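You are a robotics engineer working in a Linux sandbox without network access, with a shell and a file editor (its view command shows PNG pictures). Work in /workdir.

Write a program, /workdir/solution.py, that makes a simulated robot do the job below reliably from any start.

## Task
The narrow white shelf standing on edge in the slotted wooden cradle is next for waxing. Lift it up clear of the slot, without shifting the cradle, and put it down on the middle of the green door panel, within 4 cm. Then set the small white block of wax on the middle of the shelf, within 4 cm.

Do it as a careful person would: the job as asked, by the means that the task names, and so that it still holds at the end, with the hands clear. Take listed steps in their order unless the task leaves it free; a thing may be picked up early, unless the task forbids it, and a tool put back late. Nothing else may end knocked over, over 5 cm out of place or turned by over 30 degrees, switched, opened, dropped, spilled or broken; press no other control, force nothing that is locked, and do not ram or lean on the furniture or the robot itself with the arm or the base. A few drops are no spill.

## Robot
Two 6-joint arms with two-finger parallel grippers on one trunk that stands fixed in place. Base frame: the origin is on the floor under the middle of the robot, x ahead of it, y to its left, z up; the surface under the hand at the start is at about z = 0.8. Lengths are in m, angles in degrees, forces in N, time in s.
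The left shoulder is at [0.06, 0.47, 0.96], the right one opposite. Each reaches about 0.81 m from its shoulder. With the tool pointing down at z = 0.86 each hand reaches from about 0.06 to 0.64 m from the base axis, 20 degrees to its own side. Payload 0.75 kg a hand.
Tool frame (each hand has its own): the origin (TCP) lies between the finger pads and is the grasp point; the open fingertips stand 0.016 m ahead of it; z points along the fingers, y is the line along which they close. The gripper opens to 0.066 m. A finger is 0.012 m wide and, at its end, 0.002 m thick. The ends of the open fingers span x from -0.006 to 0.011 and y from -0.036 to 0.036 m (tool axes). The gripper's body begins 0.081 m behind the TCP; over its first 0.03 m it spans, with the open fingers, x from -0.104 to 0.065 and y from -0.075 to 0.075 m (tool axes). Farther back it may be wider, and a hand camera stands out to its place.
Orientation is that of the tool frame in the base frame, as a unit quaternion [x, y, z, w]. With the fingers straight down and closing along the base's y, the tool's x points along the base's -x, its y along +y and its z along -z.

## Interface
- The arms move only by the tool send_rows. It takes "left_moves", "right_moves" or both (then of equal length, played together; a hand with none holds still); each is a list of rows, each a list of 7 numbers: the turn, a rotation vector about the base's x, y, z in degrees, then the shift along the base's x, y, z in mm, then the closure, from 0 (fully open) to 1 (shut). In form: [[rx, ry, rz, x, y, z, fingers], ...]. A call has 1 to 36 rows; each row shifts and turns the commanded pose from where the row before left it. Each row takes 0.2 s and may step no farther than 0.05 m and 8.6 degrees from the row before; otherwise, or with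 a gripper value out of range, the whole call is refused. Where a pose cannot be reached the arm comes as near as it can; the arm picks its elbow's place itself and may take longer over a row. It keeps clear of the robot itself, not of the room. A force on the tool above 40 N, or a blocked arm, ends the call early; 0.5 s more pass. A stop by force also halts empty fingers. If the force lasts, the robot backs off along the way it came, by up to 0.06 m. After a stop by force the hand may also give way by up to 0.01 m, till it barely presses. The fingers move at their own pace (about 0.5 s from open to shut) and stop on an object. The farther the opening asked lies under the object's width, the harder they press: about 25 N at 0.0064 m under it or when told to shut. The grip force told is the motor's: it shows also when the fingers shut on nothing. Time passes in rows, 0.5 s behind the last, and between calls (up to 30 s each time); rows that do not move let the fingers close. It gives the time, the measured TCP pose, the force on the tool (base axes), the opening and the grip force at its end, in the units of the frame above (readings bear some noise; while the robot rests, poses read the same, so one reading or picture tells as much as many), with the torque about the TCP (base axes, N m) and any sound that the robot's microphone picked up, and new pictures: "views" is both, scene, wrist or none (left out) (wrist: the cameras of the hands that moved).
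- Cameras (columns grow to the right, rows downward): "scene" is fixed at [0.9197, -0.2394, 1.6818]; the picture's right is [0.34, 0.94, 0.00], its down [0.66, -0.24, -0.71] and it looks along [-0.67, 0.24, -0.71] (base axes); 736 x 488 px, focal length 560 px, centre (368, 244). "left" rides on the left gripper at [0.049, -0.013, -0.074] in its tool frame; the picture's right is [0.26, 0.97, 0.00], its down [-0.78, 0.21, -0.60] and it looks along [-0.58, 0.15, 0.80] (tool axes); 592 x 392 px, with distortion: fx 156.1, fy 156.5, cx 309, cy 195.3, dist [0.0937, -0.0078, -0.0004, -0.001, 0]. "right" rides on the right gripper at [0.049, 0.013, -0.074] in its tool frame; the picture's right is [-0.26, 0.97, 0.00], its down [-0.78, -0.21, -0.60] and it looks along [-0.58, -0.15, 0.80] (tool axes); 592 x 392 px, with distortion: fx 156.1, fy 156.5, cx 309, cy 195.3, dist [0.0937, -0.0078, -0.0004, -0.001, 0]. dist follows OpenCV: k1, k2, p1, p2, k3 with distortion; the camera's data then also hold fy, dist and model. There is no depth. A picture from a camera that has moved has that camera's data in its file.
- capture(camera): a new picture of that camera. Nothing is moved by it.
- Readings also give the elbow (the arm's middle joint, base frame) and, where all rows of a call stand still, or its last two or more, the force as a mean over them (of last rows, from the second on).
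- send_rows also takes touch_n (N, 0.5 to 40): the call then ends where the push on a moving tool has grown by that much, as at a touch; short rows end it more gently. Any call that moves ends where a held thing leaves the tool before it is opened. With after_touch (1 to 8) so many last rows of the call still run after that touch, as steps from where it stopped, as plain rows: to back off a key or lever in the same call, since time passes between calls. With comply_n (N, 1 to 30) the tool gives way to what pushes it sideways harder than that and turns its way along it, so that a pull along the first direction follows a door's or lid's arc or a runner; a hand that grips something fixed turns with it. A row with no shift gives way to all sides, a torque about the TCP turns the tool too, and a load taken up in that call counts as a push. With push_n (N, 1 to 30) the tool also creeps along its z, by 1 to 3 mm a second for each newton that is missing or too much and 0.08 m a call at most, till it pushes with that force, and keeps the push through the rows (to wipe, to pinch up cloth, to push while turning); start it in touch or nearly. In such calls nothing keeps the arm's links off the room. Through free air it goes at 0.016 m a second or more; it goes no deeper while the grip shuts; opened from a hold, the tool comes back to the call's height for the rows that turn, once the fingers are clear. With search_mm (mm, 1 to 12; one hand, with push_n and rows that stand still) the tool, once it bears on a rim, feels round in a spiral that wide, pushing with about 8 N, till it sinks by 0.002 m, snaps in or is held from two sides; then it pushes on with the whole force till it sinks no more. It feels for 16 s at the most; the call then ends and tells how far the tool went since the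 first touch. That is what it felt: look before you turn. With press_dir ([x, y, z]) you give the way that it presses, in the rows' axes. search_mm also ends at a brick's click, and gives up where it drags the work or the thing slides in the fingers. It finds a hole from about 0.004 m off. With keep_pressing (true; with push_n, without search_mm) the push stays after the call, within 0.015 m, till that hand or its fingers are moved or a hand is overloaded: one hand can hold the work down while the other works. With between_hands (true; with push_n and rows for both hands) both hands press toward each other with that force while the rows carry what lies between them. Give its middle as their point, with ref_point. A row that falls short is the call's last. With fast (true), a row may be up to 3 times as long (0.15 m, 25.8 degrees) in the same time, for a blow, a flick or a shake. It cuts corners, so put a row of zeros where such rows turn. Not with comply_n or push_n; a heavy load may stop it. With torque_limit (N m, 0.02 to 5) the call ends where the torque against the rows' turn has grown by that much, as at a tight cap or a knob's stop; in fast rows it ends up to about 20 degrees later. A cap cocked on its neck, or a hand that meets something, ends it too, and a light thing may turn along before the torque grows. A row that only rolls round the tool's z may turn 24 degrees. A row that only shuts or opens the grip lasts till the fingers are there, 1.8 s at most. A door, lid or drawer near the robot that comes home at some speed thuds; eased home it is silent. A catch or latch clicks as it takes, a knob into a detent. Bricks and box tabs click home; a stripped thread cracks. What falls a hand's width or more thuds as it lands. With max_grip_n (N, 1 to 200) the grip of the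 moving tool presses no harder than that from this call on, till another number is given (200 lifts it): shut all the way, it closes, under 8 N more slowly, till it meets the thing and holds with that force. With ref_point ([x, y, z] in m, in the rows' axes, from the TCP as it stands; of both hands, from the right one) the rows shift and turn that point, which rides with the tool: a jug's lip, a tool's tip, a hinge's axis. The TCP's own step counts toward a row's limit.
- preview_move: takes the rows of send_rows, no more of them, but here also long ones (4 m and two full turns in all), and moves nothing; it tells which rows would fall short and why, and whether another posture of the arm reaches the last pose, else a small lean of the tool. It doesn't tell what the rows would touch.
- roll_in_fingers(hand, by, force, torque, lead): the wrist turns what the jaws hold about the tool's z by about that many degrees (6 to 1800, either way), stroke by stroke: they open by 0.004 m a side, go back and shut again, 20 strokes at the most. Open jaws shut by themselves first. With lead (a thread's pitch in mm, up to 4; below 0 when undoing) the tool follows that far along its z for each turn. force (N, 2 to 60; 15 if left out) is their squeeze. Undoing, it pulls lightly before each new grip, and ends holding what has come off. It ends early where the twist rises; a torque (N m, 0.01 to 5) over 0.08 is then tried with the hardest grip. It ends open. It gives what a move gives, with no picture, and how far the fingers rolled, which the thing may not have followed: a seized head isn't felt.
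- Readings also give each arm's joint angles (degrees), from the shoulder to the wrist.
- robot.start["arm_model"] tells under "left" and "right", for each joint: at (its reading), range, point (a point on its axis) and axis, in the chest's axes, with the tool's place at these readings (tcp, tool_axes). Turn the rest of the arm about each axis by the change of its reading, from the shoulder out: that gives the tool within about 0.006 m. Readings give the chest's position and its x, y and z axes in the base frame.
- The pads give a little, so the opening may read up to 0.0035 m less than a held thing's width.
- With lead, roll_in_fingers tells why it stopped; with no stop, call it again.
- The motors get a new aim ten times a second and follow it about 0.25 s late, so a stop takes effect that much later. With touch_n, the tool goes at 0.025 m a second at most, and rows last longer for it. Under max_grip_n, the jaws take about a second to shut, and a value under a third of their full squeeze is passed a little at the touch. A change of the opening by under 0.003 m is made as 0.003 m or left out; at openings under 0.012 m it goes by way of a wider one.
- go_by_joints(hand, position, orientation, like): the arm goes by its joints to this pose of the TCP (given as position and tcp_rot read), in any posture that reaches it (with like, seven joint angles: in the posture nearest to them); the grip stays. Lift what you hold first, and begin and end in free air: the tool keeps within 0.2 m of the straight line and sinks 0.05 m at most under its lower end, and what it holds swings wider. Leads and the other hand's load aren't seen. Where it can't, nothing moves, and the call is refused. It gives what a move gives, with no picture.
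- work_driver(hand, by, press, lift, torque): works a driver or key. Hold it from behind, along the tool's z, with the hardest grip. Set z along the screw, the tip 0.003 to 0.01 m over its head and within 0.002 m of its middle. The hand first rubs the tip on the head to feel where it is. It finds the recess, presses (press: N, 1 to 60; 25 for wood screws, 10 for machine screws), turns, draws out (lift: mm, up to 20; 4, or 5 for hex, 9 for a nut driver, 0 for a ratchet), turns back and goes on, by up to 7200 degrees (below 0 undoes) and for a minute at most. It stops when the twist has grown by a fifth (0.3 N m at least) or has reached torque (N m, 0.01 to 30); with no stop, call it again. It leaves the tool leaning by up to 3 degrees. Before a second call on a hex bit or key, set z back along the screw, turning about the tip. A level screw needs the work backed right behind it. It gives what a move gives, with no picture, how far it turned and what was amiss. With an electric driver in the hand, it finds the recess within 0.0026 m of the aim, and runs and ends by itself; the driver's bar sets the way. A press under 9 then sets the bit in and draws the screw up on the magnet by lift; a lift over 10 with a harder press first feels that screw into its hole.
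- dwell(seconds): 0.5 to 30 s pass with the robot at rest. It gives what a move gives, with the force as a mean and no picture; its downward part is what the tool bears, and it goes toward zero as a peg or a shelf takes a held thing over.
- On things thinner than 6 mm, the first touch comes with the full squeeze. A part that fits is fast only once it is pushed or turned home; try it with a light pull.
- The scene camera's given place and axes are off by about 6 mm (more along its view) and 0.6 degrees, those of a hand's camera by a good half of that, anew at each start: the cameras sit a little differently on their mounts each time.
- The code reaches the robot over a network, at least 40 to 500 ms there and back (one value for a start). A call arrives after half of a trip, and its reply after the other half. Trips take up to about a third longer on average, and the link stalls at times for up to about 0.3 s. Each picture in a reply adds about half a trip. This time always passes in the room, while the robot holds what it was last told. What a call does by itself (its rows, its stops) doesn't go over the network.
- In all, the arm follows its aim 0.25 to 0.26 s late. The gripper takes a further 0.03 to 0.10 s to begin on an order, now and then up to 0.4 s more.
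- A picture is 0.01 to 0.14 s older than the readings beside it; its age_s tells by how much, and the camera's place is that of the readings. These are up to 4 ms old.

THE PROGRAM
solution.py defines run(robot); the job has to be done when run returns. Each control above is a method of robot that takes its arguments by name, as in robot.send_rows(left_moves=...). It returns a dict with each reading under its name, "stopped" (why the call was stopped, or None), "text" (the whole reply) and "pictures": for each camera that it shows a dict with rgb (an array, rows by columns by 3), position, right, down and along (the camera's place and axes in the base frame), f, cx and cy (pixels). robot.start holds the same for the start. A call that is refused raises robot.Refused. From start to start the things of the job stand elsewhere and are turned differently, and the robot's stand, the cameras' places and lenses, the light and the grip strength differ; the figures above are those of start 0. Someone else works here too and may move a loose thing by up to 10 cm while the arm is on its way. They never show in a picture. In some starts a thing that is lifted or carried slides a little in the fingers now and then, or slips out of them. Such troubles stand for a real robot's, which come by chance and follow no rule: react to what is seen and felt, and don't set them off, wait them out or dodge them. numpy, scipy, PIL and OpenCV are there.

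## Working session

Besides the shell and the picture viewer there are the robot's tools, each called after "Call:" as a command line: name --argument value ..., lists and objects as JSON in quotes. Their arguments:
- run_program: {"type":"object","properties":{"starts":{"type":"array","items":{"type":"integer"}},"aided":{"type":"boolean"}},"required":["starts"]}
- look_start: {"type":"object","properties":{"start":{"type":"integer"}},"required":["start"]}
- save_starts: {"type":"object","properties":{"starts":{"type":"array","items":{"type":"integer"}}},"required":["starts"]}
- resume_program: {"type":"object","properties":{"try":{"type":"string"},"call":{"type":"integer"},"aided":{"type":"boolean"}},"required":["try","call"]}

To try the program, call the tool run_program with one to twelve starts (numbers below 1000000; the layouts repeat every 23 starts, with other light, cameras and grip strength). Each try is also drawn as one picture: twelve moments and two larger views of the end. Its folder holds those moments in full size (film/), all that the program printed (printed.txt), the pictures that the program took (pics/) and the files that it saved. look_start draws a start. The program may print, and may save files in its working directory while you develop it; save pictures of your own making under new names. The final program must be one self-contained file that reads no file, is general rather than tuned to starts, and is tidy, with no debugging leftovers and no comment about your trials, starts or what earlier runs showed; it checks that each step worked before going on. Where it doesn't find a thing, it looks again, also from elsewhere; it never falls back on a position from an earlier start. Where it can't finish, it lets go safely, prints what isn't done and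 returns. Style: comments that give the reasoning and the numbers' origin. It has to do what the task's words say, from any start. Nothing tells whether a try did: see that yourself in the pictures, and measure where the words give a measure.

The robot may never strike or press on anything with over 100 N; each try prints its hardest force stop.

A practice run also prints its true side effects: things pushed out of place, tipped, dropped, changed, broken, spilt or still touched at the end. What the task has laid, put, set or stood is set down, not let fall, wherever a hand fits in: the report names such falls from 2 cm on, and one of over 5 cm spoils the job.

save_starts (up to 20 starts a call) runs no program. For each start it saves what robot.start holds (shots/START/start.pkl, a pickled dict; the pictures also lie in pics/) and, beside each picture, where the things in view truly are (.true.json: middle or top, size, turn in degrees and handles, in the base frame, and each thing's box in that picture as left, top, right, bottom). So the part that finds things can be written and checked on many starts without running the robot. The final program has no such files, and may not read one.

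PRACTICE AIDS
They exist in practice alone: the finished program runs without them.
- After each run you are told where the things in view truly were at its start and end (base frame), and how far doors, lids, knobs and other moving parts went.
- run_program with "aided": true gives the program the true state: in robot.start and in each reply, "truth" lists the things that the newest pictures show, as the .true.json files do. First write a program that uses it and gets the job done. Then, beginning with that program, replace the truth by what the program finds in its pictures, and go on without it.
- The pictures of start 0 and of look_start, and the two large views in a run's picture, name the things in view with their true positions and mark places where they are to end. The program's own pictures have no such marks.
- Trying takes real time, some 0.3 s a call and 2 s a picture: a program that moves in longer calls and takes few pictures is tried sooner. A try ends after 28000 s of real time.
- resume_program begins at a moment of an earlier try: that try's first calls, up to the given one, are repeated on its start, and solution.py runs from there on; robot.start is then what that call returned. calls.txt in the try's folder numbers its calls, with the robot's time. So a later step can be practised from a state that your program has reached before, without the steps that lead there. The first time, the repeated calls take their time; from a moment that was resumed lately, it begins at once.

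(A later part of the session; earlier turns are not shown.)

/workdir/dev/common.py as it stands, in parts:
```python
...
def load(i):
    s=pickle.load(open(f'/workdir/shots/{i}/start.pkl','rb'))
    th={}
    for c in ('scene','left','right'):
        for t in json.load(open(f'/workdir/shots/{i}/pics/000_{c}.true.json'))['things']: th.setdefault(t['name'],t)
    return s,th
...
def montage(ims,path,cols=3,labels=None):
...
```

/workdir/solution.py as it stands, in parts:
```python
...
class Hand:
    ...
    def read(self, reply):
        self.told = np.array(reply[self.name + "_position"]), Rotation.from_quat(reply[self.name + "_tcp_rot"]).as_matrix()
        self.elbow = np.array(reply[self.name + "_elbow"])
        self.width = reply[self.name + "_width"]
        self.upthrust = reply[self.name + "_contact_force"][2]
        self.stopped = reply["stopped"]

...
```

View /tmp/a.png

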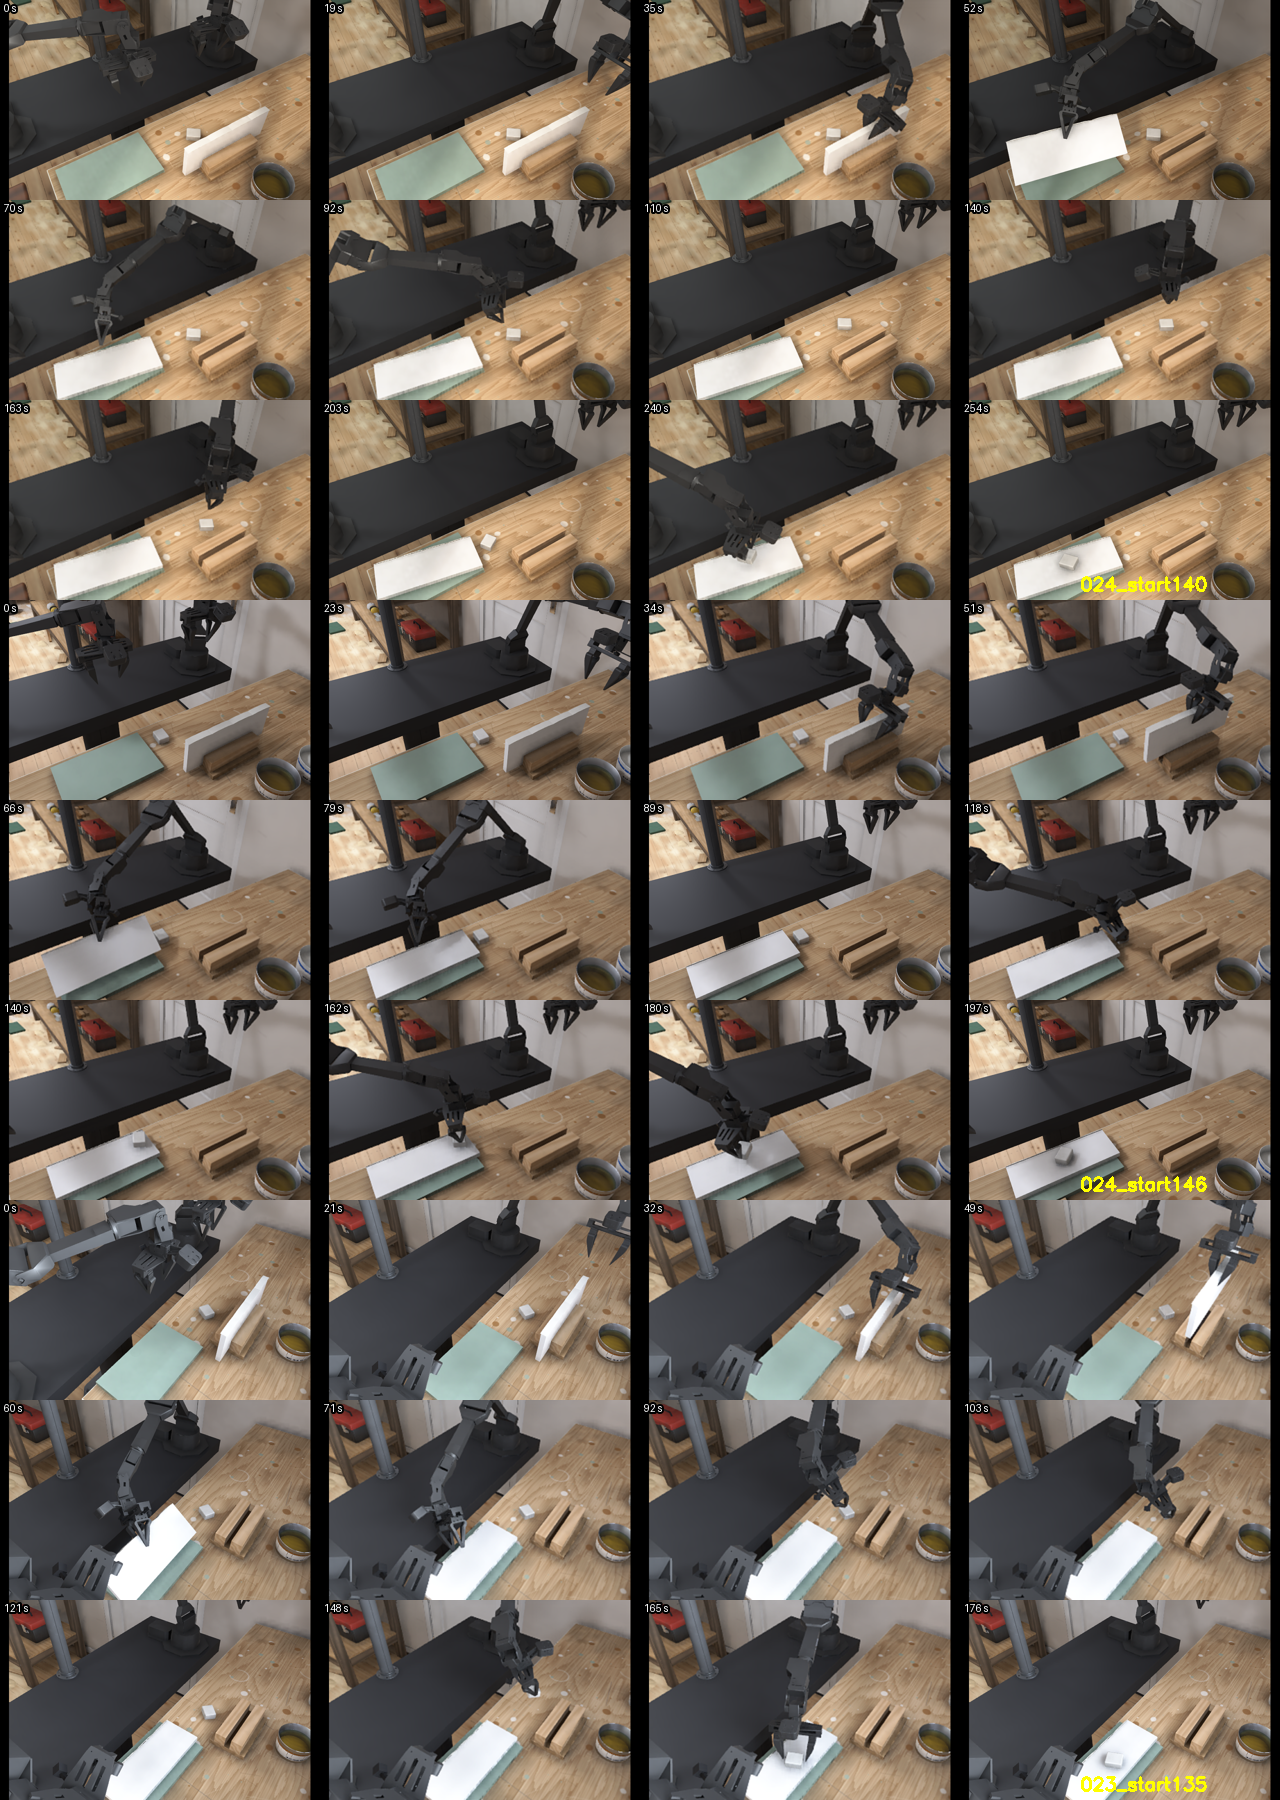

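```bash
cd /workdir/dev && cat > t49.py <<'EOF'
from common import *
import glob,os,re
ims=[];lab=[]
for r in sorted(glob.glob('/workdir/runs/02[34]*')):
    P=sorted(glob.glob(r+'/pics/*_scene.png'))
    if len(P)<=7: continue
    idx=[int(os.path.basename(p)[:3]) for p in P]
    allp=sorted(glob.glob(r+'/pics/*.png'))
    rounds=[]
    for a,b in zip(idx[5:],idx[6:]):
        looks=[os.path.basename(p)[4] for p in allp if a+1<int(os.path.basename(p)[:3])<b]
        rounds.append('%s/%d'%(''.join(looks),b-a))
    print(os.path.basename(r),idx,rounds)
    for p in P[5:-1]:
        c=json.load(open(p[:-4]+'.json')); c=c.get('camera',c)
        d=np.array([.37,.06,.81])-np.array(c['position']); z=d@c['along']
        u,v=int(c['cx']+c['f']*(d@c['right'])/z),int(c['cy']+c['f']*(d@c['down'])/z)
        im=cv2.imread(p)[...,::-1]; im=np.pad(im,((200,200),(200,200),(0,0)))
        ims.append(im[v+200-90:v+200+90,u+200-120:u+200+120]); lab.append(r.split('start')[1]+' #'+os.path.basename(p)[:3])
montage(ims,'/tmp/a.png',6,lab)
EOF
python3 t49.py
```

```text
023_start127 [0, 2, 9, 51, 56, 74, 91, 135] ['ll/17', 'lll/44']
023_start129 [0, 2, 9, 46, 52, 81, 98, 137] ['rr/17', 'rrr/39']
023_start130 [0, 2, 9, 49, 57, 75, 92, 131] ['ll/17', 'lll/39']
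023_start132 [0, 2, 9, 56, 64, 82, 98, 135] ['rr/16', 'lll/37']
023_start133 [0, 3, 10, 49, 57, 76, 118, 133, 175] ['lll/42', 'rr/15', 'rrr/42']
023_start135 [0, 2, 9, 48, 56, 74, 108, 151] ['lll/34', 'lll/43']
023_start136 [0, 2, 9, 50, 58, 78, 95, 137] ['lll/17', 'lll/42']
024_start140 [0, 2, 9, 50, 56, 75, 95, 123, 162, 201] ['rrr/20', 'lll/28', 'lll/39', 'rrr/39']
024_start142 [0, 2, 9, 48, 56, 74, 90, 133] ['ll/16', 'lll/43']
024_start143 [0, 3, 10, 48, 55, 79, 99, 141] ['rr/20', 'rrr/42']
024_start146 [0, 2, 9, 47, 54, 72, 107, 149] ['rrr/35', 'rrr/42']
024_start148 [0, 2, 9, 45, 53, 71, 87, 130] ['ll/16', 'lll/43']
```

View /tmp/a.png

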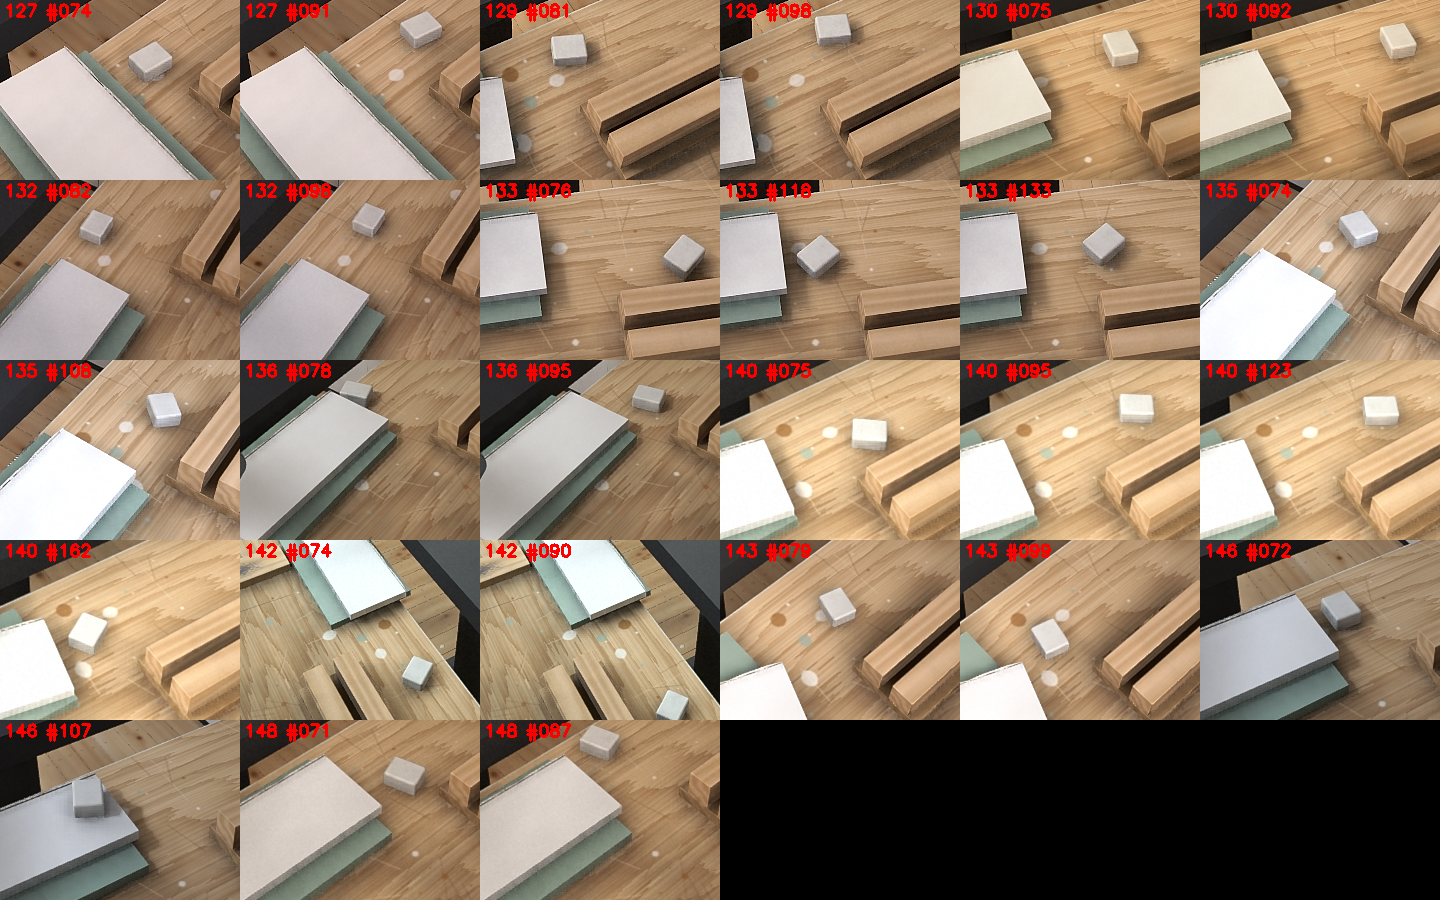

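```bash
cd /workdir && md5sum solution.py dev/clean_v7.py && wc -l solution.py && python3 -c "import ast;ast.parse(open('solution.py').read());print('parses')" && grep -nE "open\(|pickle|truth|imread|imwrite|np\.load|np\.save|^import|^from" solution.py; grep -niE "start [0-9]|trial|earlier run|debug|TODO" solution.py; ls
```

```text
b8f3c10d306adcfb5de4e1872c583d24  solution.py
b8f3c10d306adcfb5de4e1872c583d24  dev/clean_v7.py
1176 solution.py
parses
8:import itertools
10:import cv2
11:import numpy as np
12:from scipy.optimize import least_squares
13:from scipy.spatial.transform import Rotation
dev
pics
runs
shots
solution.py
start0
tab.py
```

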